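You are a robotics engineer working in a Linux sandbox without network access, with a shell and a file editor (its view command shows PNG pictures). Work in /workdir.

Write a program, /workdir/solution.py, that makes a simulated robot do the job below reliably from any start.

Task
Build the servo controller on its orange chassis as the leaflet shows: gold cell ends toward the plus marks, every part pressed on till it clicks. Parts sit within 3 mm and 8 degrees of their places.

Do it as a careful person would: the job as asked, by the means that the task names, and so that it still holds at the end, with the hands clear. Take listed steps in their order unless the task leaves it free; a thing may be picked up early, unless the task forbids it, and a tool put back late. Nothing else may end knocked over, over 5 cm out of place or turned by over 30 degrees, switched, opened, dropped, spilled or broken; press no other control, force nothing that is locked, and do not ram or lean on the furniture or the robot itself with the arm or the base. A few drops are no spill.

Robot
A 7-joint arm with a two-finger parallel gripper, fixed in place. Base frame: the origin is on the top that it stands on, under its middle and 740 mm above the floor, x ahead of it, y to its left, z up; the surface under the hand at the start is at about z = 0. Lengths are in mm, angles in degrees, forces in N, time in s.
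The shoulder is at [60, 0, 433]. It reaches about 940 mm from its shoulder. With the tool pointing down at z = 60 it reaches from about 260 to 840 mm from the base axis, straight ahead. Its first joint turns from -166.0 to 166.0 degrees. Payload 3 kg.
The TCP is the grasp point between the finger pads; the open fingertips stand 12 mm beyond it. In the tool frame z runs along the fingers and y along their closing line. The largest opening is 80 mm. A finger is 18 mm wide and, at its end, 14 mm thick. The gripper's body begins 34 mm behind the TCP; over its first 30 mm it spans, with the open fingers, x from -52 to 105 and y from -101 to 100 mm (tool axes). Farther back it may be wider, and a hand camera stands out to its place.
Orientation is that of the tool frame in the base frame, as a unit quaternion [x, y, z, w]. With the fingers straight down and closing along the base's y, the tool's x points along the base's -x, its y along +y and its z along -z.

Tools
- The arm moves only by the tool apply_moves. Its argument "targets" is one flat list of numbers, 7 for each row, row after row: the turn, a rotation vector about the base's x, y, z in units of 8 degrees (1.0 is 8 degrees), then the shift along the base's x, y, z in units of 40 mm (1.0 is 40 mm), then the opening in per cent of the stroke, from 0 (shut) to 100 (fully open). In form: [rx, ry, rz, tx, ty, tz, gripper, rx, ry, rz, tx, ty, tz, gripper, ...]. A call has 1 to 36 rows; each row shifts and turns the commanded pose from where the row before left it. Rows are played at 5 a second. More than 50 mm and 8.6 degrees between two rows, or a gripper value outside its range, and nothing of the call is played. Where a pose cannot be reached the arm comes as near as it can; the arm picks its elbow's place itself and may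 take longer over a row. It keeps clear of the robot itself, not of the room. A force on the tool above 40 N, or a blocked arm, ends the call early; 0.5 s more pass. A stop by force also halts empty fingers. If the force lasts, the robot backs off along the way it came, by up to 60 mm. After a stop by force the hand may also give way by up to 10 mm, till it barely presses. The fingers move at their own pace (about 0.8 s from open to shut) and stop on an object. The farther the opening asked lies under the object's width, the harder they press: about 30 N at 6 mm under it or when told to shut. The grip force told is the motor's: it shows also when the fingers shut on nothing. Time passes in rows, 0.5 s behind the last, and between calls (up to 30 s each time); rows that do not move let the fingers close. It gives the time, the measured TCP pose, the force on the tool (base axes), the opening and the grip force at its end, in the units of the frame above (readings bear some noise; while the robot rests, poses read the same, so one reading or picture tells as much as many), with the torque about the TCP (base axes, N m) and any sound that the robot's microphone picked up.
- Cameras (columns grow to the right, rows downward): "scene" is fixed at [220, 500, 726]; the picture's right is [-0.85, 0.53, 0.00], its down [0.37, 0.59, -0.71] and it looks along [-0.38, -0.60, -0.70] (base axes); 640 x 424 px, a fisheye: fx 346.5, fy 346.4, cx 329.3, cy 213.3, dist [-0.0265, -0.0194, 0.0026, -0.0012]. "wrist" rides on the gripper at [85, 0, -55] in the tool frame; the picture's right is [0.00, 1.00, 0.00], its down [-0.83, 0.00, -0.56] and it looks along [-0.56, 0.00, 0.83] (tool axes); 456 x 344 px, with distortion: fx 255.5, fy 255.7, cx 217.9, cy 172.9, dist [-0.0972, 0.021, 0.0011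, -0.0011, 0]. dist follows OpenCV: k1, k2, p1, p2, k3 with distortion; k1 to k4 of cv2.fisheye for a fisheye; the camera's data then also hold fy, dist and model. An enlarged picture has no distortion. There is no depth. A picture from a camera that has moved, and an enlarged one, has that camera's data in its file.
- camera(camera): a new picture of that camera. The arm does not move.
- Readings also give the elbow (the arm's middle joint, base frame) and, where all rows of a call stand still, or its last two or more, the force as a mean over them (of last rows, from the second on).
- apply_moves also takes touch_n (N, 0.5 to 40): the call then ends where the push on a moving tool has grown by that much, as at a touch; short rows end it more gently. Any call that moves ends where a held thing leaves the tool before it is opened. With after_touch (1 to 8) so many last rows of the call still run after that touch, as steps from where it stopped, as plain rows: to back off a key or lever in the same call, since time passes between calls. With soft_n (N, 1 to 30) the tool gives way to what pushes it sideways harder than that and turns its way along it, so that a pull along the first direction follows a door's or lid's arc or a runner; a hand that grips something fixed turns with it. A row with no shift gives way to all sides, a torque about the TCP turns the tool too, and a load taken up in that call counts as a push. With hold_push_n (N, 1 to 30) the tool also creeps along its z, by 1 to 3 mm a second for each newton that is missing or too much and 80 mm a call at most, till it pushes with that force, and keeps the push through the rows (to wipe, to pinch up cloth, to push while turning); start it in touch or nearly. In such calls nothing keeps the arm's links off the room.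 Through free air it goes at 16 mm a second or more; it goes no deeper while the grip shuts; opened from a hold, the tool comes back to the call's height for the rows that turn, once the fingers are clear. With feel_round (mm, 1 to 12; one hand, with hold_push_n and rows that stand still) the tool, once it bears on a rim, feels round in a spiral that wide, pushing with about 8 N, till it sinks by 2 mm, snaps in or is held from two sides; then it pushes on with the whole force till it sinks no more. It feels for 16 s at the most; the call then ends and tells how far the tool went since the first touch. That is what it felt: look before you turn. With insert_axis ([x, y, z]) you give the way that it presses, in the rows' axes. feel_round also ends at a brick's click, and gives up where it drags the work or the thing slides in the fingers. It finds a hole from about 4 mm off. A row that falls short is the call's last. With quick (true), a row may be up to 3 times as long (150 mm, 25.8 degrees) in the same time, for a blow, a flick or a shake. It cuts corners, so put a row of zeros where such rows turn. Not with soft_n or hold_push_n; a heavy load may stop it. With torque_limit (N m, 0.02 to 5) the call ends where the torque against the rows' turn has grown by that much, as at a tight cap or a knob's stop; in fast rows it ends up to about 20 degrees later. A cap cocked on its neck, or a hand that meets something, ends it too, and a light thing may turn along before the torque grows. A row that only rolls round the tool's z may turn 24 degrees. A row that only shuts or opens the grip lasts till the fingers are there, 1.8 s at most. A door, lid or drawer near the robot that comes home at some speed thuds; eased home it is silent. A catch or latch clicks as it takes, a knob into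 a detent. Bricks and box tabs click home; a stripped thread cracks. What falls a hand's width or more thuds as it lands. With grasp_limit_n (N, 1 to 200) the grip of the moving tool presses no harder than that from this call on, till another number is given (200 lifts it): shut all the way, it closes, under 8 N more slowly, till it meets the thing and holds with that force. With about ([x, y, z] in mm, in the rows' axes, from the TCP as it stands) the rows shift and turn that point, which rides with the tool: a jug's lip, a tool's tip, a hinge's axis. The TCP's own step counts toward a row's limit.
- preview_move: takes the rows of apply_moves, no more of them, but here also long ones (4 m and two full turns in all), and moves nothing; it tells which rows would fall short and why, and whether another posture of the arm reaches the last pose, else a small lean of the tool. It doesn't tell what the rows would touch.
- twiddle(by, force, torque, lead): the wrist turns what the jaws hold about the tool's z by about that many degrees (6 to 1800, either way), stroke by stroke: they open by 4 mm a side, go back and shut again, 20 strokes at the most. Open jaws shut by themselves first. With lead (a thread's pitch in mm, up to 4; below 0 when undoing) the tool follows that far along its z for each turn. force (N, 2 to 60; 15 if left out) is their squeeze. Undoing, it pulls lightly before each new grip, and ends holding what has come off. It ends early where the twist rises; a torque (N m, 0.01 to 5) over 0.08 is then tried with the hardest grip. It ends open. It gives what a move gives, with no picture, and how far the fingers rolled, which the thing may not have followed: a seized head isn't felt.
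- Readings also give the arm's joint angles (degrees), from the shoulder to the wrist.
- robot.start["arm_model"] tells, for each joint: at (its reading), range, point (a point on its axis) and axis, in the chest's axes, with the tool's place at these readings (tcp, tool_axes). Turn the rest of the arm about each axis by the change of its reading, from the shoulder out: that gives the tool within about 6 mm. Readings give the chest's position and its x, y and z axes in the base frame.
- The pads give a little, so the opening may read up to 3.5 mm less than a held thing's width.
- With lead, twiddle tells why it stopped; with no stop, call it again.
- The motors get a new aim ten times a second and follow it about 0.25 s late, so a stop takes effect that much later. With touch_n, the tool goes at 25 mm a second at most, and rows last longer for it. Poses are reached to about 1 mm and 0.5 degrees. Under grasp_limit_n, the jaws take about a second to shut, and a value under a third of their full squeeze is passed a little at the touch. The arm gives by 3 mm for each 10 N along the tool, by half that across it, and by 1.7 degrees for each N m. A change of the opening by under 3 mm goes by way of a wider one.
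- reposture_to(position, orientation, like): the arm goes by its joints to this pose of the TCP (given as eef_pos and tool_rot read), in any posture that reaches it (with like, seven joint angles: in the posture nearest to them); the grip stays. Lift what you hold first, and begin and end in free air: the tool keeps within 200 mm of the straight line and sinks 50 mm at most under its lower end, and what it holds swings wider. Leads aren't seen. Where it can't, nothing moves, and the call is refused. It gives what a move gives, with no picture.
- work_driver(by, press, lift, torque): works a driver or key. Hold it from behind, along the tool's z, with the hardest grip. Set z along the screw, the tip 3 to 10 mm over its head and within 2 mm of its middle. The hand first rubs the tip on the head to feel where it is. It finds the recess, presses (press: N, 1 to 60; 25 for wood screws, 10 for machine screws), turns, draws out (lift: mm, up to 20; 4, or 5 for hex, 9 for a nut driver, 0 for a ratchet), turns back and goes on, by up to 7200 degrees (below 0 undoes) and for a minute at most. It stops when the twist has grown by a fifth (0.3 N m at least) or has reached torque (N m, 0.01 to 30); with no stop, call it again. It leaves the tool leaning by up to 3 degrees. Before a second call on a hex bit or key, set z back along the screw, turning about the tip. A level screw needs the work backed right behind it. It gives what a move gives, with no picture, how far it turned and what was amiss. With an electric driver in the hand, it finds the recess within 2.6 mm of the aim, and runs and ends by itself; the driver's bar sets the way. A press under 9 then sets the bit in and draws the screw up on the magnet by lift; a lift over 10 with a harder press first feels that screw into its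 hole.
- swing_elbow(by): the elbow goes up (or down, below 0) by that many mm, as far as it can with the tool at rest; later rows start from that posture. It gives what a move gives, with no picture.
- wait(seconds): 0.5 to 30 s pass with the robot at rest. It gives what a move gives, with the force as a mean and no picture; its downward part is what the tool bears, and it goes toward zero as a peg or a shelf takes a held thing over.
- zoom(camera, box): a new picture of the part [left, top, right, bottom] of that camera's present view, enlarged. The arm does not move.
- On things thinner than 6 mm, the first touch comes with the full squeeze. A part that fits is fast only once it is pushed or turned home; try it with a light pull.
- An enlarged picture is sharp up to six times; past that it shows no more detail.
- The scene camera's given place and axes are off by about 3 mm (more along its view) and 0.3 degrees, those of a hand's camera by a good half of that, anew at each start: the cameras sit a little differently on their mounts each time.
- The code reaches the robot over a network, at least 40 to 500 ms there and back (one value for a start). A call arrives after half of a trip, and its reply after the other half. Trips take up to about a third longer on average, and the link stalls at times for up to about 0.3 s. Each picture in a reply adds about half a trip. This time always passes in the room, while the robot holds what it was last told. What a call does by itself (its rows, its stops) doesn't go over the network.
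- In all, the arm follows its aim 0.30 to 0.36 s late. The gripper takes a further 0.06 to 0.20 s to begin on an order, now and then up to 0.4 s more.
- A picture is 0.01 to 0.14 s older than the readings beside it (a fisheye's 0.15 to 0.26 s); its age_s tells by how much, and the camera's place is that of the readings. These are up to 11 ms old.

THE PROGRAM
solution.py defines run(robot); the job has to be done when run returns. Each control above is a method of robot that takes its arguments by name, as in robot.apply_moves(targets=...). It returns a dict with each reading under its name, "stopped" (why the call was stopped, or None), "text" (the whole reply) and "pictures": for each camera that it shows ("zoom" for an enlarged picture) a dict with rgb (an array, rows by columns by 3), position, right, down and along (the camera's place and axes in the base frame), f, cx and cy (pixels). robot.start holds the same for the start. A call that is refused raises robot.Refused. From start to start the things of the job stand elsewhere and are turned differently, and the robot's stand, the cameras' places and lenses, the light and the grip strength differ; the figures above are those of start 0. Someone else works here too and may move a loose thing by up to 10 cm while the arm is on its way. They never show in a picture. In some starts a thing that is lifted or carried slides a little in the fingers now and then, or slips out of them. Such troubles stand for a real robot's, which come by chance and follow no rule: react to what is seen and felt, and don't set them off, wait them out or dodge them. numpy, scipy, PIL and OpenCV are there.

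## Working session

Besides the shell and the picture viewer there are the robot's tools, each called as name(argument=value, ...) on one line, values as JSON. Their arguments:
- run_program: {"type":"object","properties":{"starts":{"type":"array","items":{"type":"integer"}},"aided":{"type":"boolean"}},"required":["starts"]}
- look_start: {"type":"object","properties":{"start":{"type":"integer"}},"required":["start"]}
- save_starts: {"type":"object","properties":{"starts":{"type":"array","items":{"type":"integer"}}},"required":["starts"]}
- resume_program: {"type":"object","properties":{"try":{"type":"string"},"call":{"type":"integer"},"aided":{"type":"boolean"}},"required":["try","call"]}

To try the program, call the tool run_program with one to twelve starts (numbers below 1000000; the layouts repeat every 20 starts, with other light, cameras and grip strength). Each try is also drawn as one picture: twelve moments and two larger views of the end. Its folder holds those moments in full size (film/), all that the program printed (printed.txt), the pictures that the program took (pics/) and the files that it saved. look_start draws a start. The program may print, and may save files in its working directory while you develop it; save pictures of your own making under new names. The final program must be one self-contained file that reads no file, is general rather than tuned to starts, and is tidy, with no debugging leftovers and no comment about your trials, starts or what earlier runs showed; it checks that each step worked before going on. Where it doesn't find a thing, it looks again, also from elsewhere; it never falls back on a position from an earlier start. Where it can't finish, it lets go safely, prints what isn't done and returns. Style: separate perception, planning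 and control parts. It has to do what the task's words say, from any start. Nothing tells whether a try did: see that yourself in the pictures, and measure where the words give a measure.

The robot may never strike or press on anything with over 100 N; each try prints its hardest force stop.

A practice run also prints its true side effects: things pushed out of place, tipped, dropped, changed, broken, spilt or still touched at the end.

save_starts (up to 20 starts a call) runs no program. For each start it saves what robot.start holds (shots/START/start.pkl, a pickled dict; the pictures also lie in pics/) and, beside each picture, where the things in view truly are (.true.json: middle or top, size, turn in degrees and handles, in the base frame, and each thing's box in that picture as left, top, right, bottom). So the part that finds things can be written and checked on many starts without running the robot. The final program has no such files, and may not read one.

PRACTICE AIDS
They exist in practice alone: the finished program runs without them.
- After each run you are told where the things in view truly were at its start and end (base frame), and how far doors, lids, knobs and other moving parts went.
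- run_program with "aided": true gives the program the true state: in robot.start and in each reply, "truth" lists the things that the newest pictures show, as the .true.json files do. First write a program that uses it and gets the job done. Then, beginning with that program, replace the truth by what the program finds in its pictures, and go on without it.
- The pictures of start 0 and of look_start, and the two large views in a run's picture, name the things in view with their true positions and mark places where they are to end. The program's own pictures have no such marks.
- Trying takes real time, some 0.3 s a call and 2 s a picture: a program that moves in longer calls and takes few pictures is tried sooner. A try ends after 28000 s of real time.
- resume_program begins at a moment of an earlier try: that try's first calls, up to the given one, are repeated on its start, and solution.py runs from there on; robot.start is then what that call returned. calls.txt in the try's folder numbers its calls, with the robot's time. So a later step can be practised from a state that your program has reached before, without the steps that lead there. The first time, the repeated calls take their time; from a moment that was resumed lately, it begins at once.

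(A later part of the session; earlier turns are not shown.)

```bash
cd /workdir/src; cat c_world.py d_arm.py
```

```text
GRID_STEP = 6.0
GRID = np.stack(np.meshgrid(np.arange(-700, 1200, GRID_STEP), np.arange(-1000, 1000, GRID_STEP), 0.0), -1)[:, :, 0]
OWN_BODY = Boxes.spanning((-202, 147, -133, 217, 69, 100), (-112, 112, -112, 112, 0, 70), (-30, 140, -100, 100, 100, 500))


class Bench:
    """What is known of the work place: the chassis, the parts, the leaflet, the walls and whatever else stands there."""

    def __init__(self, hand_at, scene_camera):
        self.parts, self.chassis, self.views = kit(), None, []
        self.sure_room = disc((60, 0), 330) + disc(hand_at, 160)
        self.scene_camera = Boxes([pose(scene_camera)], [(60, 60, 60)])
        self.leaflet = self.cell_rest = self.walls = self.strangers = self.vacated = Boxes()
        self.wood = np.zeros(GRID.shape[:2], bool)

    def assembly(self, but=None, fine=False):
        """The chassis and the parts fitted to it."""
        if self.chassis is None:
            return Boxes()
        fitted = [(p.shape.boxes if fine else p.shape.bounds).at(p.place) for p in self.parts if p.fitted and p is not but]
        return sum(fitted, (CHASSIS.boxes if fine else CHASSIS.bounds).at(self.chassis))

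    def loose(self, but=None, fine=False):
        return sum(((p.shape.boxes if fine else p.shape.bounds).at(p.place)
                    for p in self.parts if not p.fitted and p.place is not None and p is not but), Boxes())

    def fixtures(self):
        return self.walls + self.scene_camera + self.leaflet + self.cell_rest + self.strangers

    def room(self, but=None, fine=False):
        """All that the arm must keep off, but for one part."""
        return self.fixtures() + self.assembly(but, fine) + self.loose(but, fine)

    def screens(self, part, spot):
        """The well-known things that may hide a part at this spot."""
        return (self.assembly(part, True) + self.loose(part, True) + self.cell_rest + PEDESTAL).around(spot, part.shape.size.max() + 70)

    def mute_known(self, view, shape):
        """Mute the pixels of a view whose colours are the shape's, but which the known things would have anyway."""
        things = [(CHASSIS, self.chassis)] + [(p.shape, p.place) for p in self.parts if p.place is not None]
        layers = [(solid.box().at(T), solid.colour) for known, T in things for solid in known.solids]
        layers += [(box, GREY) for box in self.cell_rest + OWN_BODY]
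        layers.sort(key=lambda layer: -layer[0].lowest(pose(pitch=180))[0])
        floor = view.on_level(np.stack(np.meshgrid(range(0, view.width, 2), range(0, view.height, 2)), -1) + 0.5, 0)
        expected = np.full(floor.shape[:2], WOOD, np.uint16)
        for box, colour in layers + [(box, 0xFFFF) for box in self.leaflet + self.walls]:
            expected[box.hide(floor, view.camera[:3, 3]).reshape(expected.shape)] = colour & 0xFFFF
        expected = cv2.resize(expected, (view.width, view.height), interpolation=cv2.INTER_NEAREST)
        shown = np.where(view.classes & LIME, LIME, view.classes)
        view.muted |= ((shown & expected) > 0) & ((shown & shape.palette) > 0)

    def lead(self, part, newness, spot, eye):
        """How likely a new patch, seen from the eye before a spot on the bench, is this part, and where it then lies."""
        way = np.linspace(eye, spot, 200)
        near = self.screens(part, spot).distance(way, 10) < 4
        spot = way[near.argmax()] if near.any() else spot
        doubt = norm(spot - SHOULDER) > 950 or (self.walls + self.leaflet).hide(spot, eye)[0]
        if part.last_seen is not None:
            doubt += 0.4 * self.strangers.hide(spot, eye)[0] + min(norm((spot - part.last_seen)[:2]) / 1000, 0.25)
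        return newness - doubt, spot

    def in_seat(self, part):
        """Whether a part lies in its seat, or nearly."""
        seat = self.chassis @ part.seat
        error = inv(seat) @ nearest_alike(part.shape, part.place, seat)
        return norm(error[:2, 3]) < 2.5 and abs(error[2, 3]) < 4 + part.drop / 2 and norm(turn_between(pose(), error)) < 15

    def settled(self, shape, T):
        """T, moved onto the bench or the cell rest if the shape's lowest point is that near it."""
        on_rest = self.cell_rest.distance(carry(T, shape.middle) * (1, 1, 0) + (0, 0, REST_TOP / 2)) == 0
        floor = self.chassis[2, 3] + on_rest * REST_TOP
        return shifted(shape.lowered(T), z=floor) if abs(floor - carry(T, shape.corners)[:, 2].min()) < 4.5 else T

    def note(self, part, T):
        """The part lies at T now; None if it isn't known where."""
        if part.place is not None:
            self.vacated += part.shape.bounds.at(part.place)
            part.last_seen = part.place[:3, 3]
        part.place = T

    def map_out(self):
        """Wall in the wood that was seen, and put boxes round the things on it that are not known."""
        known = OWN_BODY + self.leaflet + self.cell_rest + self.assembly() + self.loose() + self.vacated
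        wood, strange = np.zeros((2, *GRID.shape[:2]), bool)
        for view in self.views:
            pixels = view.project(GRID)
            shown, wooden = view.shows(pixels), (view.lookup(view.classes, pixels) & WOOD) > 0
            wood |= shown & wooden
            strange[shown & ~wooden] |= ~known.hide(GRID[shown & ~wooden], view.camera[:3, 3], 7)
        _, patches = cv2.connectedComponents(cv2.morphologyEx(wood.astype(np.uint8), cv2.MORPH_OPEN, np.ones((3, 3))))
        in_reach = np.bincount(patches[norm(GRID - (60, 0, 0), axis=-1) < 560])
        self.wood = np.isin(patches, [label for label in np.nonzero(in_reach > 150)[0] if label > 0])
        rim = cv2.convexHull(np.array([*GRID[self.wood][:, :2], *self.sure_room], np.float32))
        rim = cv2.approxPolyDP(rim, 12, True)[:, 0].astype(float)
        self.walls = Boxes()
        for a, b in zip(rim, np.roll(rim, -1, 0)):
            along = pose((*a, 0), np.degrees(np.arctan2(*(b - a)[::-1])))
            self.walls += Boxes.spanning((-100, norm(b - a) + 100, -400, 0, -100, 1500)).at(along)
        strange &= ~wood & (self.walls.distance(GRID, 30) > 15) & (norm(GRID - (60, 0, 0), axis=-1) < 900)
        self.strangers = self.boxes_round(cv2.morphologyEx(strange.astype(np.uint8), cv2.MORPH_OPEN, np.ones((2, 2))))

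    def boxes_round(self, cells):
        """Boxes over these cells of the grid, as high as no wood was seen through them."""
        _, labels = cv2.connectedComponents(cells)
        points, boxes = GRID[cells > 0], Boxes()
        heights = np.full(len(points), 280.0)
        for z, view in itertools.product(range(15, 280, 15), self.views):
            pixels = view.project(points + (0, 0, z))
            through = view.shows(pixels) & ((view.lookup(view.classes, pixels) & WOOD) > 0)
            heights[through] = np.minimum(heights[through], z)
        _, groups = np.unique(np.c_[labels[cells > 0], points[:, :2] // 100], axis=0, return_inverse=True)
        for group in np.unique(groups):
            (x, y), (length, width), yaw = cv2.minAreaRect(points[groups == group, :2].astype(np.float32))
            height = np.percentile(heights[groups == group], 90)
            boxes += Boxes([pose((x, y, height / 2), yaw)], [(length / 2 + 4, width / 2 + 4, height / 2)])
        return boxes

    def find_leaflet(self):
        """Look behind the chassis for the leaflet's front edge: wood before it and at both ends, and none behind."""
        along = np.linspace(-0.48, 0.48, 15) * LEAFLET_WIDTH
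        wooden = [(x, -9) for x in along] + [(s * (LEAFLET_WIDTH / 2 + 12), y) for s in (1, -1) for y in (-9, 3, 9)]
        paper = [(x, y) for x in along for y in (9, 40)]
        probes, wanted = np.array(wooden + paper), np.arange(len(wooden + paper)) < len(wooden)
        spots = np.array(list(itertools.product(range(-200, 200, 5), range(110, 400, 3))))
        yaws, scores = np.arange(-25, 25.1, 1.5), []
        for yaw in yaws:
            points = (spots[:, None] + probes @ pose(yaw=yaw)[:2, :2].T) @ self.chassis[:2, :2].T + self.chassis[:2, 3]
            cells = np.clip(np.rint((points - GRID[0, 0, :2]) / GRID_STEP).astype(int), 0, np.array(self.wood.shape[::-1]) - 1)
            right = self.wood[cells[..., 1], cells[..., 0]] == wanted
            scores.append((right[:, wanted].mean(1) + right[:, ~wanted].mean(1)) / 2)
        turn, spot = np.nonzero(np.array(scores) > max(np.max(scores) - 0.012, 0.8))
        if len(turn):
            self.leaflet = LEAFLET.at(self.chassis @ pose((*np.median(spots[spot], axis=0), 0), np.median(yaws[turn])))


# ======================================================================================
# Planning: the arm's kinematics and its clearance
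# ======================================================================================

SHOULDER = np.array([60.0, 0.0, 433.0])
LIMITS = np.array([[-164, 164], [-99, 99], [-120, 120], [6, 174], [-164, 164], [-33, 179], [-209, 119]], float)
JOINT_SIGN = np.array([1, 1, 1, -1, 1, -1, 1])
JOINT_ZERO = np.array([0, 0, 0, 0, 0, 180, 45])
JOINT_WEIGHT = np.array([1.0, 1.0, 0.7, 1.0, 0.8, 0.8, 0.45])
UPPER_ARM, FOREARM, ELBOW_OFFSET, WRIST_OFFSET = 316.0, 384.0, 82.5, 88.0
LINKS = [(0, 0, 0), (0, 0, -90), (0, UPPER_ARM, 90), (ELBOW_OFFSET, 0, 90), (-ELBOW_OFFSET, FOREARM, -90),
         (0, 0, 90), (WRIST_OFFSET, 0, 90)]
FLANGE_TO_TOOL = pose((0, 0, 207), 135)
TOOL_TO_CAMERA = pose((85, 0, -55), 0, -34.22) @ pose(yaw=90)

# Balls that cover the links, as (link, x, y, z, radius); the first ones make up the trunk.
TRUNK_BALLS = [(0, 0, 0, -290, 74), (0, 0, 0, -230, 62), (0, 0, 0, -170, 57), (0, 0, -20, -110, 58),
               (0, 0, -50, -55, 60), (0, 0, -72, 0, 60), (0, 0, 0, 0, 58), (1, 0, 0, 72, 60),
               (1, 0, -55, 50, 60), (1, 0, -110, 20, 58)]
ELBOW_BALLS = [(1, 0, -170, 0, 57), (2, 0, 0, -100, 57), (2, 40, 25, -45, 57), (2, 82, 55, 0, 57),
               (3, 0, 0, 55, 57), (3, -40, 45, 25, 57), (3, -82, 100, 0, 57), (4, 0, 0, -230, 57),
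               (4, 0, 35, -185, 45), (4, 0, 75, -140, 35)]
WRIST_BALLS = [(4, 0, 85, -95, 32), (4, 0, 88, -50, 38), (4, 0, 85, 0, 52), (5, 0, 0, 10, 54), (5, 45, 5, 5, 46),
               (5, 88, 35, 0, 49), (5, 88, -10, 0, 46), (6, 0, 0, 75, 47), (6, 45, 45, 82, 34)]
BALLS = np.array(TRUNK_BALLS + ELBOW_BALLS + WRIST_BALLS, float)
TRUNK, OUTER, WRIST = slice(len(TRUNK_BALLS)), slice(len(TRUNK_BALLS), None), slice(-len(WRIST_BALLS), None)
PEDESTAL = (Boxes.spanning((-202, 147, -123, 211, 69, 100), (-202, 141, -129, 217, 69, 100), (-112, 112, -75, 75, 0, 70),
                           (-75, 75, -112, 112, 0, 70), (-100, 70, -100, 100, 100, 200), (-200, -115, 125, 210, 100, 1400))
            + Boxes(pose((60, 0, 150), (-60, -30, 0, 30, 60)), [(93, 25, 50)] * 5))
BENCH = Boxes.spanning((-2000, 2000, -2000, 2000, -100, 0))
HAND_BODY = (Boxes.spanning((-23, 23, -93, 93, -37, -34), (-23, 23, -97, 97, -41, -37), (-23, 23, -101, 101, -62, -41),
                            (-31, 31, -101, 101, -112, -62), (-53, -28, -18, 18, -82, -45), (28, 85, -8, 8, -98, -57))
             + Boxes.spanning((-19, 19, -12.5, 12.5, -24, 0)).at(TOOL_TO_CAMERA))
FINGERTIP = 12.0
PADS = Boxes.spanning((-7, 7, -40, 40, -5, FINGERTIP - 2))


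def finger(inner, outer):
    """The room that the finger on the side of +y takes while its pad goes from the outer place to the inner."""
    return Boxes.spanning((-9, 9, inner, outer + 14, -9, FINGERTIP), (-11, 11, inner + 8, outer + 26, -34, -9))


def fingers(opening, shut_to=None):
    """The room that the fingers take, at one opening or on their way between two."""
    one = finger((opening if shut_to is None else shut_to) / 2, opening / 2)
    return one + one.at(pose(yaw=180))


def link_frames(q):
    """The frames of the seven links and of the tool, (n, 8, 4, 4), for joint readings (n, 7)."""
    angles = np.radians(np.atleast_2d(q) * JOINT_SIGN + JOINT_ZERO)
    T, frames = pose(SHOULDER), []
    for (a, d, tilt), c, s in zip(LINKS, np.cos(angles).T, np.sin(angles).T):
        turn = np.tile(np.eye(4), (len(angles), 1, 1))
        turn[:, 0, 0], turn[:, 0, 1], turn[:, 1, 0], turn[:, 1, 1], turn[:, 2, 3] = c, -s, s, c, d
        T = T @ pose((a, 0, 0), roll=tilt) @ turn
        frames.append(T)
    return np.stack(frames + [T @ FLANGE_TO_TOOL], 1)


def postures_for(T, step=3.0):
    """The joint readings within the limits that put the tool at T, sampled along the last joint."""
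    flange = T @ inv(FLANGE_TO_TOOL)
    t7 = np.radians(np.arange(*LIMITS[6], step) + JOINT_ZERO[6])
    x6, y6 = np.outer(np.cos(t7), flange[:3, 0]) - np.outer(np.sin(t7), flange[:3, 1]), -flange[:3, 2]
    y5 = np.cross(y6, x6)
    v = flange[:3, 3] - WRIST_OFFSET * x6 - SHOULDER
    k_cos, k_sin = FOREARM * UPPER_ARM - ELBOW_OFFSET ** 2, ELBOW_OFFSET * (FOREARM + UPPER_ARM)
    stretch = (dot(v, v) - UPPER_ARM ** 2 - FOREARM ** 2 - 2 * ELBOW_OFFSET ** 2) / (2 * np.hypot(k_cos, k_sin))
    found = []
    with np.errstate(invalid='ignore'):
        t4 = -np.arccos(stretch) - np.arctan2(k_sin, k_cos)
        c4, s4 = np.cos(t4)[:, None], np.sin(t4)[:, None]
        across = UPPER_ARM * s4 + ELBOW_OFFSET * (c4 - 1)
        along = UPPER_ARM * c4 - ELBOW_OFFSET * s4 + FOREARM
        for wrist, side in itertools.product((1, -1), repeat=2):
            t6 = np.arctan2(dot(v, x6), v @ y6) + wrist * np.arccos(along[:, 0] / np.hypot(dot(v, x6), v @ y6))
            c6, s6 = np.cos(t6)[:, None], np.sin(t6)[:, None]
            z5, x5 = s6 * x6 + c6 * y6, c6 * x6 - s6 * y6
            x4 = (v - along * z5) / across
            t5 = np.arctan2(-dot(x4, y5), dot(x4, x5))
            x3, z3 = c4 * x4 - s4 * z5, s4 * x4 + c4 * z5
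            t1, t2 = np.arctan2(side * z3[:, 1], side * z3[:, 0]), side * np.arccos(z3[:, 2])
            x2 = np.c_[np.cos(t1) * np.cos(t2), np.sin(t1) * np.cos(t2), -np.sin(t2)]
            t3 = np.arctan2(x3[:, 1] * np.cos(t1) - x3[:, 0] * np.sin(t1), dot(x3, x2))
            found.append((np.degrees(np.c_[t1, t2, t3, t4, t5, t6, t7]) - JOINT_ZERO) * JOINT_SIGN)
        q = (np.concatenate(found) - LIMITS.mean(1) + 180) % 360 - 180 + LIMITS.mean(1)
        return q[limit_margin(q) > 0]


def limit_margin(q):
    return np.minimum(q - LIMITS[:, 0], LIMITS[:, 1] - q).min(-1)


def joint_distance(a, b):
    return norm((a - b) * JOINT_WEIGHT, axis=-1)


def comfort(q, hand, room):
    """How well each posture keeps the links clear: under 0 it is ruled out, 1 is ample."""
    frames = link_frames(q)
    on_link = frames[:, BALLS[:, 0].astype(int)]
    centres, radii = np.einsum('nbij,bj->nbi', on_link[..., :3, :3], BALLS[:, 1:4]) + on_link[..., :3, 3], BALLS[:, 4]
    wrist_to_trunk = norm(centres[:, WRIST, None] - centres[:, None, TRUNK], axis=-1) - radii[WRIST, None] - radii[TRUNK]
    trunk_in_tool = np.einsum('nbi,nij->nbj', centres[:, TRUNK] - frames[:, None, 7, :3, 3], frames[:, 7, :3, :3])
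    to_itself = np.minimum(wrist_to_trunk.min((1, 2)), (hand.distance(trunk_in_tool) - radii[TRUNK]).min(1) - 14)
    to_room = ((room + PEDESTAL + BENCH).distance(centres[:, OUTER]) - radii[OUTER]).min(1)
    elbow_height = frames[:, 3, 2, 3] - SHOULDER[2]
    return np.min([(limit_margin(q) - 1.5) / 12, (to_itself - 14) / 25, (to_room - 15) / 40,
                   (elbow_height + 60) / 150, np.ones(len(frames))], axis=0)


def stroke_postures(poses, hand, room):
    """Postures at the first pose from which the arm runs smoothly through the others, and their comfort."""
    first = q = postures_for(poses[0])
    if not len(q):
        return q, np.zeros(0)
    ease = comfort(q, hand, room)
    for T in poses[1:]:
        onward = postures_for(T)
        if not len(onward) or ease.max() <= 0:
            return first[:0], ease[:0]
        steps = norm(q[:, None] - onward, axis=-1)
        q = onward[steps.argmin(1)]
        ease = np.where(steps.min(1) < 30, np.minimum(ease, comfort(onward, Boxes(), room)[steps.argmin(1)]), -1)
    return first[ease > 0], ease[ease > 0]


def way_is_clear(a, b, hand, room, margin):
    """Whether the straight way in joint space is clear; near its ends the hand may be as close as it is there."""
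    q = np.linspace(a, b, int(abs(a - b).max() / 2.5) + 3)
    tools = link_frames(q)[:, 7]
    for things, wanted in ((room + BENCH, margin), (PEDESTAL, 16)):
        gaps = hand.gap(tools, things)
        if (gaps < min(wanted, gaps[0] - 2, gaps[-1] - 2)).any():
            return False
    ease = comfort(q, hand, room)
    return bool((ease >= min(0, ease[0] - 0.05, ease[-1] - 0.05)).all())


def plan_way(start, goal, hand, room, margin=22.0):
    """Postures that lead from start to goal on clear straight ways in joint space, or None."""
    if way_is_clear(start, goal, hand, room, margin):
        return [goal]
    nodes = np.vstack([start, goal, waypoints(start, goal, hand, room, margin)])
    heights = link_frames(nodes)[:, 7, 2, 3]
    cost = joint_distance(nodes[:, None], nodes) + 25 + 0.1 * (heights[:, None] + heights)
    cost[0, 1] = 0
    checked = set()
    for _ in range(250):
        length, before = dijkstra(cost, indices=0, return_predecessors=True)
        if not np.isfinite(length[1]):
            break
        path = [1]
        while path[0] != 0:
            path.insert(0, int(before[path[0]]))
        for i, j in zip(path, path[1:]):
            if (i, j) not in checked and not way_is_clear(nodes[i], nodes[j], hand, room, margin):
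                cost[i, j] = cost[j, i] = 0
                break
            checked.add((i, j))
        else:
            return list(nodes[path[1:]])
    return None


def waypoints(start, goal, hand, room, margin):
    """Clear postures, tool down, above and between two postures."""
    tools = link_frames(np.array([start, goal]))[:, 7]
    spots = tools[:, :3, 3] - [*SHOULDER[:2], 0]
    polar = np.c_[norm(spots[:, :2], axis=1), np.arctan2(spots[:, 1], spots[:, 0]), spots[:, 2]]
    nodes = []
    for share in np.tile([0, 0.25, 0.5, 0.75, 1], 18):
        radius, bearing, height = (1 - share) * polar[0] + share * polar[1]
        radius += CHANCE.uniform(0, 1) * (CHANCE.uniform(250, 420) - radius)
        between = (1 - share) * start + share * goal
        yaw = heading(link_frames(between)[0, 7]) + 180 + CHANCE.normal(0, 25)
        T = downward((SHOULDER[0] + radius * np.cos(bearing), radius * np.sin(bearing),
                      max(height, 110) + CHANCE.exponential(50)), yaw)
        q = postures_for(T, 9)
        if len(q) and hand.gap(T, room + BENCH + PEDESTAL)[0] > margin + 5:
            q = q[comfort(q, hand, room) > 0.15]
            nodes += [q[joint_distance(q, near).argmin()] for near in (between, start, goal) if len(q)]
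    return np.unique(np.reshape(nodes, (-1, 7)), axis=0)
```

```bash
cd /workdir/src; cat e_plan.py f_control.py
```

```text
# ======================================================================================
# Planning: where to look from, how to take a part, and where to put it
# ======================================================================================

HOVER = 75.0
RELEASE = 5.0
TOPPLE = 26.0
RISES = (0, 1.5, 4, 6.5, 9.4)
LEANS = (0, 5, -5, 10, -10, 20, -20, 30, -30)


@dataclass
class Stroke:
    """Tool poses on a straight run down to the last one, the opening to come with, and the posture to begin in."""
    poses: np.ndarray
    opening: float
    cost: float
    target: np.ndarray = None
    posture: np.ndarray = None


def cheapest(strokes, room, near, load=Boxes(), wanted=5):
    """The strokes that the arm can make, the best first; near is the posture that it comes from."""
    found = []
    for stroke in sorted(strokes, key=lambda stroke: stroke.cost):
        q, ease = stroke_postures(stroke.poses, HAND_BODY + fingers(stroke.opening) + load, room)
        if len(q):
            costs = stroke.cost + 0.12 * joint_distance(q, near) + 50 * (1 - ease)
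            found.append(Stroke(stroke.poses, stroke.opening, costs.min(), stroke.target, q[costs.argmin()]))
        if len(found) == wanted:
            break
    return sorted(found, key=lambda stroke: stroke.cost)


def tightness(body_room, finger_room):
    return 1.5 * np.maximum(12 - body_room, 0) + 4 * np.maximum(3 - finger_room, 0)


def body_room(poses, room):
    """How much further than it must the hand's body is from everything, at each pose."""
    return np.minimum(HAND_BODY.gap(poses, PEDESTAL, 20) - 5, HAND_BODY.gap(poses, room + BENCH, 20) - 3)


def clear_stroke(poses, opening, width, room, cost, target=None, snug=1.2):
    """A list with the stroke if the hand has room for it, dearer where that is tight; else an empty list."""
    poses, claws = np.array(poses), fingers(opening, width)
    spare = min(body_room(poses, room).min(), claws.gap(poses, PEDESTAL, 20).min() - 6)
    if spare < 0 or (finger_room := claws.gap(poses, room, 10).min() - snug) < 0:
        return []
    too_close = (HAND_BODY + claws).gap(poses[0], PEDESTAL, 20)[0] < 12
    return [] if too_close else [Stroke(poses, opening, cost + tightness(spare, finger_room), target)]


def run_in(T, plumb=1.0):
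    """The poses by which the tool comes down to T: along its own axis, and at the last plumb, in this share."""
    above = pose(np.multiply.outer(12 * plumb, UP)) @ T @ pose(np.multiply.outer(12 * (plumb - 1), UP))
    return np.array([above @ pose(-back * UP) for back in (HOVER - 12, 40, 20, 0)] + [T])


def aimed_at(target, distance, yaw, pitch):
    """The tool pose that has the target in the middle of the camera's picture."""
    T = downward((0, 0, 0), yaw, pitch)
    camera = T @ TOOL_TO_CAMERA
    return shifted(T, *(target - distance * camera[:3, 2] - camera[:3, 3]))


def plan_look(options, target, room, near):
    """The best ones of the (cost, tool pose) options from which the target can be seen."""
    hand, now = HAND_BODY + fingers(80), link_frames(near)[0, 7]
    gaps = hand.gap(np.array([T for _, T in options]), room + PEDESTAL + BENCH, 40)
    return cheapest([Stroke(T[None], 80, cost + 0.05 * norm(turn_between(now, T))) for (cost, T), gap in zip(options, gaps)
                     if gap > 25 and not OWN_BODY.hide(target, (T @ TOOL_TO_CAMERA)[:3, 3], -8)[0]], room, near)


def alike_turns(shape):
    """The turns about its upright axis that leave a shape as it was."""
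    return [pose(yaw=yaw) for yaw in np.arange(0, 360, shape.period or 22.5)]


def nearest_alike(shape, T, wanted):
    """Of the poses in which the shape looks as it does at T, the one that is turned least from the wanted one."""
    return min((T @ turn for turn in alike_turns(shape)), key=lambda alike: norm(turn_between(alike, wanted)))


def grasp_at(tip, yaw, pitch):
    """The tool pose whose fingertips reach down to the tip, when it leans by the pitch about its closing line."""
    return downward(tip + np.multiply.outer(9 * abs(np.sin(np.radians(pitch))), UP), yaw, pitch) @ pose(-FINGERTIP * UP)


def squeezed(shape, place, tools):
    """The poses of a shape once the pads have shut on it with the tool at these poses, and how far that turns it."""
    line, middle = tools[..., :3, 1], carry(place, shape.handle_middle)
    local = line @ place[:3, :3]
    if shape.axis is None:
        face = local * (abs(local) == abs(local).max(-1, keepdims=True))
    else:
        end = np.multiply.outer(local @ shape.axis, shape.axis)
        face = np.where(norm(end, axis=-1, keepdims=True) > 0.7, end, local - end)
    about = np.cross(unit(face) @ place[:3, :3].T, line)
    turn = np.degrees(np.arcsin(np.minimum(norm(about, axis=-1, keepdims=True), 1)))
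    centred = middle + line * dot(tools[..., :3, 3] - middle, line)[..., None]
    return twist(np.concatenate([centred, turn * unit(about)], -1)) @ pose(-middle) @ place, turn[..., 0]


def grasps(part):
    """(cost, tool pose in the part's frame) for the part's own grip, leant and raised as far as it still holds; the best first."""
    flips, options = (0, 180) if part.shape.period == 360 else (0,), []
    for aside, rise, flip, pitch in itertools.product(part.asides, RISES, flips, LEANS):
        G = grasp_at(np.add(part.tip, (aside, 0, rise)), part.across + flip, pitch)
        bite = part.shape.handle[:, 2].max() - carry(G, FINGERTIP * UP)[2]
        if bite > 3.4 and (gap := HAND_BODY.gap(G, part.shape.boxes)[0]) > 6:
            options.append((abs(pitch) + abs(aside) + 4 * rise + max(20 - gap, 0) + 5 * max(6 - bite, 0), G))
    return sorted(options, key=lambda option: option[0])


def openings(width):
    return [(0, min(width + 15, 80)), (8, width + 8)]


def plan_seating(part, grasp, drop, bench, near):
    """Strokes that take a part, held by this grasp, straight down to the drop above its seat."""
    room, strokes = bench.room(part, fine=True), []
    for turn in alike_turns(part.shape):
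        seat = bench.chassis @ part.seat @ turn
        poses = [shifted(seat @ grasp, z=z) for z in (HOVER, 50, 25, drop)]
        strokes += clear_stroke(poses, part.width + RELEASE, part.width, room, 0, seat, snug=0.2)
    return cheapest(strokes, bench.room(part), near, part.shape.bounds.at(inv(grasp)), 3)


def plan_press(part, bench, near):
    """Strokes that bring the shut fingertips straight down on the first top of a part in its seat that they can get to."""
    room, now = bench.room(part, fine=True) + part.shape.boxes.at(shifted(part.place, z=-1.5)), link_frames(near)[0, 7]
    for top in part.tops:
        strokes = []
        for yaw, pitch in itertools.product(range(0, 360, 45), (0, 10, -10, 20, -20)):
            T = part.place @ grasp_at(carry(pose(top, yaw), (-9 * np.sign(pitch), 0, 0)), yaw, pitch)
            cost = 2 * abs(pitch) + 0.1 * norm(turn_between(now, T))
            strokes += clear_stroke([shifted(T, z=z) for z in (HOVER - 15, 30, 0)], 0, 0, room, cost, snug=0.2)
        if strokes := cheapest(strokes, bench.room(), near, wanted=3):
            return strokes
    return []


class Hole:
    """Where the way into a seat may lie, as chances on a grid round the place where it was thought to be."""
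    OFFSETS = np.stack(np.meshgrid(*[np.arange(-4, 4.1, 0.2)] * 2), -1)

    def __init__(self):
        squares = dot(self.OFFSETS, self.OFFSETS)
        self.chances = np.exp(-squares / (2 * 0.5 ** 2)) + 0.06 * np.exp(-squares / (2 * 1.3 ** 2))

    def missed(self, offset, push):
        """The part stood on the rim at this offset. A sideways push comes from the edge of the way in, and points to it."""
        self.chances *= 1 - 0.85 * np.exp(-(norm(self.OFFSETS - offset, axis=-1) / 0.7) ** 4)
        self.chances *= 1.2 + np.tanh(dot(self.OFFSETS - offset, unit(push)) * max(norm(push) - 0.8, 0))

    def likeliest(self):
        return self.OFFSETS.reshape(-1, 2)[cv2.GaussianBlur(self.chances, (0, 0), 2).argmax()]


def seating_grasps(part, bench, near):
    """(cost, tool pose in the part's frame) for the best grasps by which the part can be taken to its seat."""
    found = []
    for cost, G in grasps(part):
        found += [(cost + seating.cost, G) for seating in plan_seating(part, G, part.drop - 0.8, bench, near)[:1]]
        if len(found) == 8:
            break
    return sorted(found, key=lambda option: option[0])


def off_bench(tools):
    return (HAND_BODY.lowest(tools) > 3.5) & (fingers(30).lowest(tools) > 1.8)


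def righted(shape, rest, grasp):
    """The rest turned about the closing line toward upright, if the hand can go far enough over the bench; else as it is."""
    turns = np.arange(-90, 91, 3)
    rests = shape.lowered(rest @ grasp @ pose(pitch=turns) @ inv(grasp))
    useful = off_bench(rests @ grasp) & ((tilt(rests) < TOPPLE) | (abs(turns) >= 75))
    return min([rest, *rests[useful]], key=lambda T: round(tilt(T) / 2))


def turning_grasps(shape, place):
    """(cost, tool pose in the part's frame) for grasps by which a part that has fallen over can be turned toward upright."""
    rest, options = shape.lowered(place), []
    middle = carry(rest, shape.handle_middle)
    for quarter in range(0, 360, 90 if shape.period or tilt(rest) < 150 else 30):
        along = rest @ pose(yaw=quarter + 90)
        for pitch in (-33, -28, 40, 46, 51) if abs(along[2, 0]) < 0.2 else ():
            yaw, found = heading(along) - 90, []
            for back, height in itertools.product(range(-14, 15, 2), (2.2, 4, 7, 11)):
                tool = grasp_at(carry(pose((*middle[:2], height), yaw), (back, 0, 0)), yaw, pitch)
                G = inv(rest) @ tool
                if off_bench(tool)[0] and (bite := -PADS.gap(G, shape.core, 10)[0]) > 0:
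                    gain = tilt(rest) - tilt(righted(shape, rest, G))
                    found += [(2 * (min(tilt(rest), 90) - gain) + 6 * max(7 - bite, 0) + 0.3 * abs(back), G)] * int(gain > 20)
            options += sorted(found, key=lambda option: option[0])[:2]
    return sorted(options, key=lambda option: option[0])


def next_grasps(part, place, bench, near):
    """The grasps that get a part on from this place: to its seat if it is upright, else toward upright."""
    return seating_grasps(part, bench, near) if tilt(place) < TOPPLE else turning_grasps(part.shape, place)


def plan_pick(part, place, grips, bench, near):
    """Strokes that take the part from this place by one of the grips; the camera had better see it."""
    room, found, upright = bench.room(part, fine=True), [], tilt(place) < TOPPLE
    for cost, G in grips:
        if found and found[0].cost < cost + 10:
            break
        width, strokes = part.width if upright else np.ptp(part.shape.handle @ G[:3, 1]), []
        for tool in (place @ turn @ G for turn in (alike_turns(part.shape) if upright else [pose()])):
            hidden = room.hide(carry(place, part.shape.middle), (tool @ TOOL_TO_CAMERA)[:3, 3])[0]
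            for extra, opening in openings(width):
                strokes += clear_stroke(run_in(tool), opening, width, room, cost + extra + 30 * hidden)
        found = sorted(found + cheapest(strokes, room, near), key=lambda stroke: stroke.cost)
    return found


def rate_grasps(shape, place, room, knobs):
    """Runs, openings, widths and costs for rows of (yaw, pitch, shift back, shift aside, height, play, plumb)."""
    yaw, pitch, back, aside, height, play, plumb = knobs.T
    handle, middle = carry(place, shape.handle), carry(place, shape.handle_middle)
    tips = pose((*middle[:2], handle[:, 2].min()), yaw) @ pose(np.c_[back, aside, height])
    runs = run_in(grasp_at(tips[:, :3, 3], yaw, pitch), plumb)
    tools, line, (held, turn) = runs[-1], runs[-1, :, :3, 1], squeezed(shape, place, runs[-1])
    opening = 2 * abs(line @ handle.T - dot(line, tools[:, :3, 3])[:, None]).max(1) + play
    width = np.ptp(np.einsum('ni,nij->nj', line, held[:, :3, :3]) @ shape.handle.T, axis=1)
    pads = [T @ pose(yaw=side) @ pose(np.outer(span / 2, (0, 1, 0))) for side in (0, 180)
            for T, span in ((runs[-2], opening), (tools, opening), (tools, (opening + width) / 2), (tools, width))]
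    finger_room = finger(0, 0).gap(pads, room, 6).reshape(8, -1).min(0) - 1.3
    spare = body_room(runs[-3:], room + shape.boxes.at(place)).reshape(3, -1).min(0) - 0.1
    free = (shape.core.gap(runs[-3:] @ inv(tools) @ held, room, 5).reshape(3, -1).min(0)
            - min(shape.core.gap(place, room, 5)[0] - 2.5 * (tilt(place) > 3), 1.5))
    bite = -PADS.gap(inv(held) @ tools, shape.core, 10)
    faults = np.maximum(-np.array([finger_room, spare, free, bite, 80 - opening]), 0).sum(0)
    cost = (0.5 * abs(pitch) + turn * shape.size.max() / 16 + 0.5 * abs(back) + 2.5 * abs(aside) + 0.1 * width + 0.5 * height
            + 6 * np.maximum(5 - bite, 0) + 15 - play + 5 * (1 - plumb) + tightness(spare, finger_room))
    return runs.swapaxes(0, 1), opening, width, cost + 1000 * (faults > 0) + 100 * faults


def rough_picks(part, room, near):
    """Strokes that take the part as it lies by any grasp.

    In each sector of yaw and pitch a random walk seeks the best grasp; if none is good, the best third walk on in threes.
    """
    shape, reach, nearby = part.shape, part.shape.core.halves.max() + 8, room.around(part.place[:3, 3], 260)
    start = heading(part.place @ pose(pitch=90 * (abs(part.place[2, 0]) > 0.7)))
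    knobs = np.array([(start + yaw, pitch, 0, 0, 4, 12, 1) for yaw in range(0, 360, 15) for pitch in (-29, -14, 0, 14, 27, 38, 48)])
    low, high = (knobs * (1, 1, 0, 0, 0, 0, 0) + ends for ends in ((-10, -9, -reach, -9, 2, 6, 0), (10, 9, reach, 9, 25, 15, 1)))
    costs, picks = rate_grasps(shape, part.place, nearby, knobs)[3], []
    for widest, good_enough in ((0.4, 70), (0.2, 100), (0.1, 130), (0.06, 0)):
        for spread in np.geomspace(widest, widest / 6, 35):
            steps = CHANCE.normal(size=knobs.shape) * (CHANCE.random(knobs.shape) < 0.5)
            trial = np.clip(knobs + spread * (high - low) * steps, low, high)
            trial_costs = rate_grasps(shape, part.place, nearby, trial)[3]
            knobs, costs = np.where((trial_costs < costs)[:, None], trial, knobs), np.minimum(trial_costs, costs)
        strokes = [stroke for poses, opening, width, cost in zip(*rate_grasps(shape, part.place, nearby, knobs))
                   if cost < 1000 for stroke in clear_stroke(poses, opening, width, room, cost)]
        picks = sorted(picks + cheapest(strokes, room, near), key=lambda stroke: stroke.cost)
        if picks and picks[0].cost < good_enough:
            break
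        best = np.repeat(costs.argsort()[:len(costs) // 3], 3)
        knobs, low, high, costs = knobs[best], low[best], high[best], costs[best]
    return picks


def in_the_way(part, bench, near):
    """The loose part that most keeps the hand from this one, and the room that the hand needs."""
    others = [other for other in bench.parts if other is not part and not other.fitted and other.place is not None]
    for pick in rough_picks(part, bench.fixtures() + bench.assembly(fine=True), near)[:1] if others else []:
        swept = sum(((HAND_BODY + fingers(pick.opening)).at(T) for T in pick.poses), Boxes())
        return min(others, key=lambda other: other.shape.bounds.gap(other.place, swept)[0]), swept
    raise Trouble('there is no room to take it')


def free_spots(part, bench, around, keep_off):
    """Spots on the bare bench with room for the part and the fingers round it, the best first."""
    spots = GRID[::4, ::4][bench.wood[::4, ::4]]
    radius = norm(spots - (60, 0, 0), axis=1)
    room = bench.room(part) + OWN_BODY + keep_off
    spare = np.minimum(room.distance(spots + (0, 0, 5), 300) - part.shape.size.max() / 2 - 22,
                       room.distance(spots + (0, 0, 130), 300) - 95)
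    edge = cv2.distanceTransform(bench.wood.astype(np.uint8), cv2.DIST_L2, 3)[::4, ::4][bench.wood[::4, ::4]] * GRID_STEP
    cost = (0.3 * norm(spots - around, axis=1) + 0.5 * abs(radius - 390) + 2 * np.maximum(40 - spare, 0)
            + np.maximum(80 - edge, 0))
    chosen = []
    for spot in spots[cost.argsort()][(spare > 0)[cost.argsort()]]:
        if len(chosen) < 5 and all(norm(spot - other) > 70 for other in chosen):
            chosen.append(spot)
    return chosen


def plan_setting_down(part, grasp, rest, spot, bench, near):
    """Strokes that set the held part down on the spot, resting as given and turned any way."""
    shape, room, strokes = part.shape, bench.room(part), []
    rest = shape.lowered(shifted(rest, *-carry(rest, shape.middle)))
    for place in pose(spot, np.arange(0, 360, 30)) @ rest:
        strokes += clear_stroke(run_in(place @ grasp), 80, 0, room, 0, shape.lowered(shape.levelled(place, TOPPLE)))
    return cheapest(strokes, room, near, shape.bounds.at(inv(grasp)), 12)


def plan_parking(part, grasp, rest, bench, near, keep_off):
    """Strokes that set the held part down on a free spot, righted if it can be, and whether it is easy to take from there."""
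    rest, fallback = righted(part.shape, rest, grasp), []
    grips = next_grasps(part, rest, bench, near)[:3]
    for spot in free_spots(part, bench, link_frames(near)[0, 7, :3, 3] * (1, 1, 0), keep_off):
        puts = plan_setting_down(part, grasp, rest, spot, bench, near)
        good = list(itertools.islice((put for put in puts if plan_pick(part, put.target, grips, bench, put.posture)), 2))
        if good:
            return good, True
        fallback = fallback or puts
    return fallback, False


def plan_fetch(part, bench, near, keep_off):
    """Strokes that take the part with any grasp by which it can be set down where it is easy to take again."""
    picks = rough_picks(part, bench.room(part, fine=True), near)
    for pick in picks[:3]:
        held = squeezed(part.shape, part.place, pick.poses[-1])[0]
        if plan_parking(part, inv(held) @ pick.poses[-1], held, bench, pick.posture, keep_off)[1]:
            return [pick]
    return picks


# ======================================================================================
# Control: the arm and its camera
# ======================================================================================

class Arm:
    """The robot's controls, with the pose that it was last told (aim) and what it reads."""

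    def __init__(self, robot):
        self.robot, self.opening, self.mount = robot, 80.0, TOOL_TO_CAMERA
        self.clicks, self.pops, self.camera_biases, self.balance = 0, 0, [], WhiteBalance()
        self.note(robot.start)
        self.aim = self.tool

    def note(self, reply):
        self.tool = pose(reply['eef_pos'])
        self.tool[:3, :3] = Rotation.from_quat(reply['tool_rot']).as_matrix()
        self.posture, self.width = np.array(reply['joint angles'], float), reply['gripper_width']
        self.force = np.array(reply.get('mean force', reply['wrist_force']), float)
        return self.listen(reply)

    def listen(self, reply):
        """Count the parts that were heard to snap on, and those that popped off."""
        self.clicks += len(re.findall('snap|click', str(reply.get('heard'))))
        self.pops += len(re.findall('pop', str(reply.get('heard'))))
        if reply.get('heard') or reply.get('stopped'): log('    call', W[0].calls, reply.get('heard'), str(reply.get('stopped'))[:100], self.force)  # DEV
        return reply

    def move(self, T=None, opening=None, step=25.0, rests=0, **options):
        """Go straight to T, by step mm a row, and rest there; tells whether nothing stopped the arm."""
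        start, T = self.aim, self.aim if T is None else T
        self.opening = self.opening if opening is None else min(opening, 80.0)
        shift, turn, grip = T[:3, 3] - start[:3, 3], turn_between(start, T), self.opening / 0.8
        count = int(np.clip(np.ceil(max(norm(shift) / step, norm(turn) / 5)), 1, 36 - rests))
        rows = [*turn / 8 / count, *shift / 40 / count, grip] * count + [0, 0, 0, 0, 0, 0, grip] * rests
        reply = self.note(self.robot.apply_moves(targets=[float(x) for x in rows], **options))
        self.aim = T
        if "on the row's line" in str(reply['stopped']):
            share = np.clip(dot(self.tool[:3, 3] - start[:3, 3], shift) / max(shift @ shift, 1e-6), 0, 1)
            self.aim = shifted(T, *(share - 1) * shift)
        elif reply['stopped'] or 'hold_push_n' in options or apart(self.tool, T) > 4 + 0.35 * norm(self.force):
            log('    short', (self.tool - T)[:3, 3], self.force)  # DEV
            self.aim = self.tool
            return False
        return not reply['stopped']

    def go(self, T=None, opening=None, **options):
        """A move that nothing should stop."""
        if not self.move(T, opening, **options):
            raise Trouble('the arm was stopped on its way')

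    def ease_down(self, level, most):
        """Step down to this level or till something clicks; tells whether the tool bore less than most newtons."""
        unloaded = self.force[2]
        while self.tool[2, 3] > level + 0.5 and not self.clicks:
            before, heard = self.force[2] - unloaded, self.clicks  # DEV
            if self.force[2] - unloaded > most or self.aim[2, 3] < level - 0.4 * most - 2:
                return False
            if not self.move(shifted(self.aim, z=-0.9), rests=2):
                return False
            if self.clicks != heard: log('   force before/after', round(before, 1), self.force, 'z', round(self.tool[2, 3] - level, 1))  # DEV
        return True

    def swing(self, goal, longest=70.0):
        """Go to a posture on the straight way in joint space, in legs short enough for the robot to keep to it."""
        change = abs(goal - self.posture) * (1, 1, 1, 1, 1, 1, 0.55)
        for q in np.linspace(self.posture, goal, int(change.max() / longest) + 2)[1:]:
            T = link_frames(q)[0, 7]
            try:
                reply = self.note(self.robot.reposture_to(
                    position=T[:3, 3].tolist(), orientation=Rotation.from_matrix(T[:3, :3]).as_quat().tolist(), like=q.tolist()))
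            except self.robot.Refused:
                log('REFUSED', round(longest), self.posture, q, str(sys.exc_info()[1])[:150], self.width)  # DEV
                if longest > 10:
                    self.swing(q, longest / 3)
                elif not self.move(T):
                    raise Trouble('the arm found no way')
                continue
            self.aim = self.tool if reply['stopped'] else T
            if reply['stopped']:
                raise Trouble(f'the arm was stopped: {reply["stopped"]}')
            if abs(q - self.posture).max() > 10: log('DEV', q, self.posture)  # DEV

    def travel(self, strokes, room, load=Boxes()):
        """Go to where the first of the strokes that can be got to begins, and return that stroke."""
        for stroke in (strokes * 4)[:4]:
            if not len(load.frames) and self.opening > stroke.opening + 3:
                self.move(opening=stroke.opening)
            way = plan_way(self.posture, stroke.posture, HAND_BODY + fingers(self.width) + load, room)
            if way is not None:
                for posture in way:
                    self.swing(posture)
                if apart(self.aim, stroke.poses[0]) < 15:
                    return stroke
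        raise Trouble('there is no clear way for the arm')

    def look(self):
        """A new picture. The camera's told pose is quieter than the tool's reading but has a steady bias, which is taken out."""
        picture = self.listen(self.robot.camera(camera='wrist'))['pictures']['wrist']
        told = pose(picture['position'])
        told[:3, :3] = Rotation.from_matrix(np.c_[picture['right'], picture['down'], picture['along']]).as_matrix()
        tool = told @ inv(TOOL_TO_CAMERA)
        self.camera_biases.append([*(told - self.tool @ TOOL_TO_CAMERA)[:3, 3], *turn_between(self.tool, tool)])
        bias = np.mean(self.camera_biases, axis=0)
        tool = pose(told[:3, 3]) @ twist(-bias) @ pose(-told[:3, 3]) @ tool
        self.balance.learn(picture['rgb'])
        self.wide = View(picture, tool, self.mount, self.width, self.balance.cast)
        keep(picture, self)  # DEV
        return self.wide

    def zoom(self, points):
        """An enlarged picture round these points, from where the last look was taken."""
        size = np.array([self.wide.width, self.wide.height], float)
        pixels = np.clip(self.wide.project(points), 0, size)
        half = size / 2 * np.clip(((np.ptp(pixels, axis=0) + 8) / size).max(), 1 / 6, 1)
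        middle = np.clip((pixels.min(0) + pixels.max(0)) / 2, half, size - half)
        reply = self.listen(self.robot.zoom(camera='wrist', box=[*map(float, middle - half), *map(float, middle + half)]))
        keep(reply['pictures']['zoom'], self)  # DEV
        return View(reply['pictures']['zoom'], self.wide.tool, self.mount, self.width, self.balance.cast)
```

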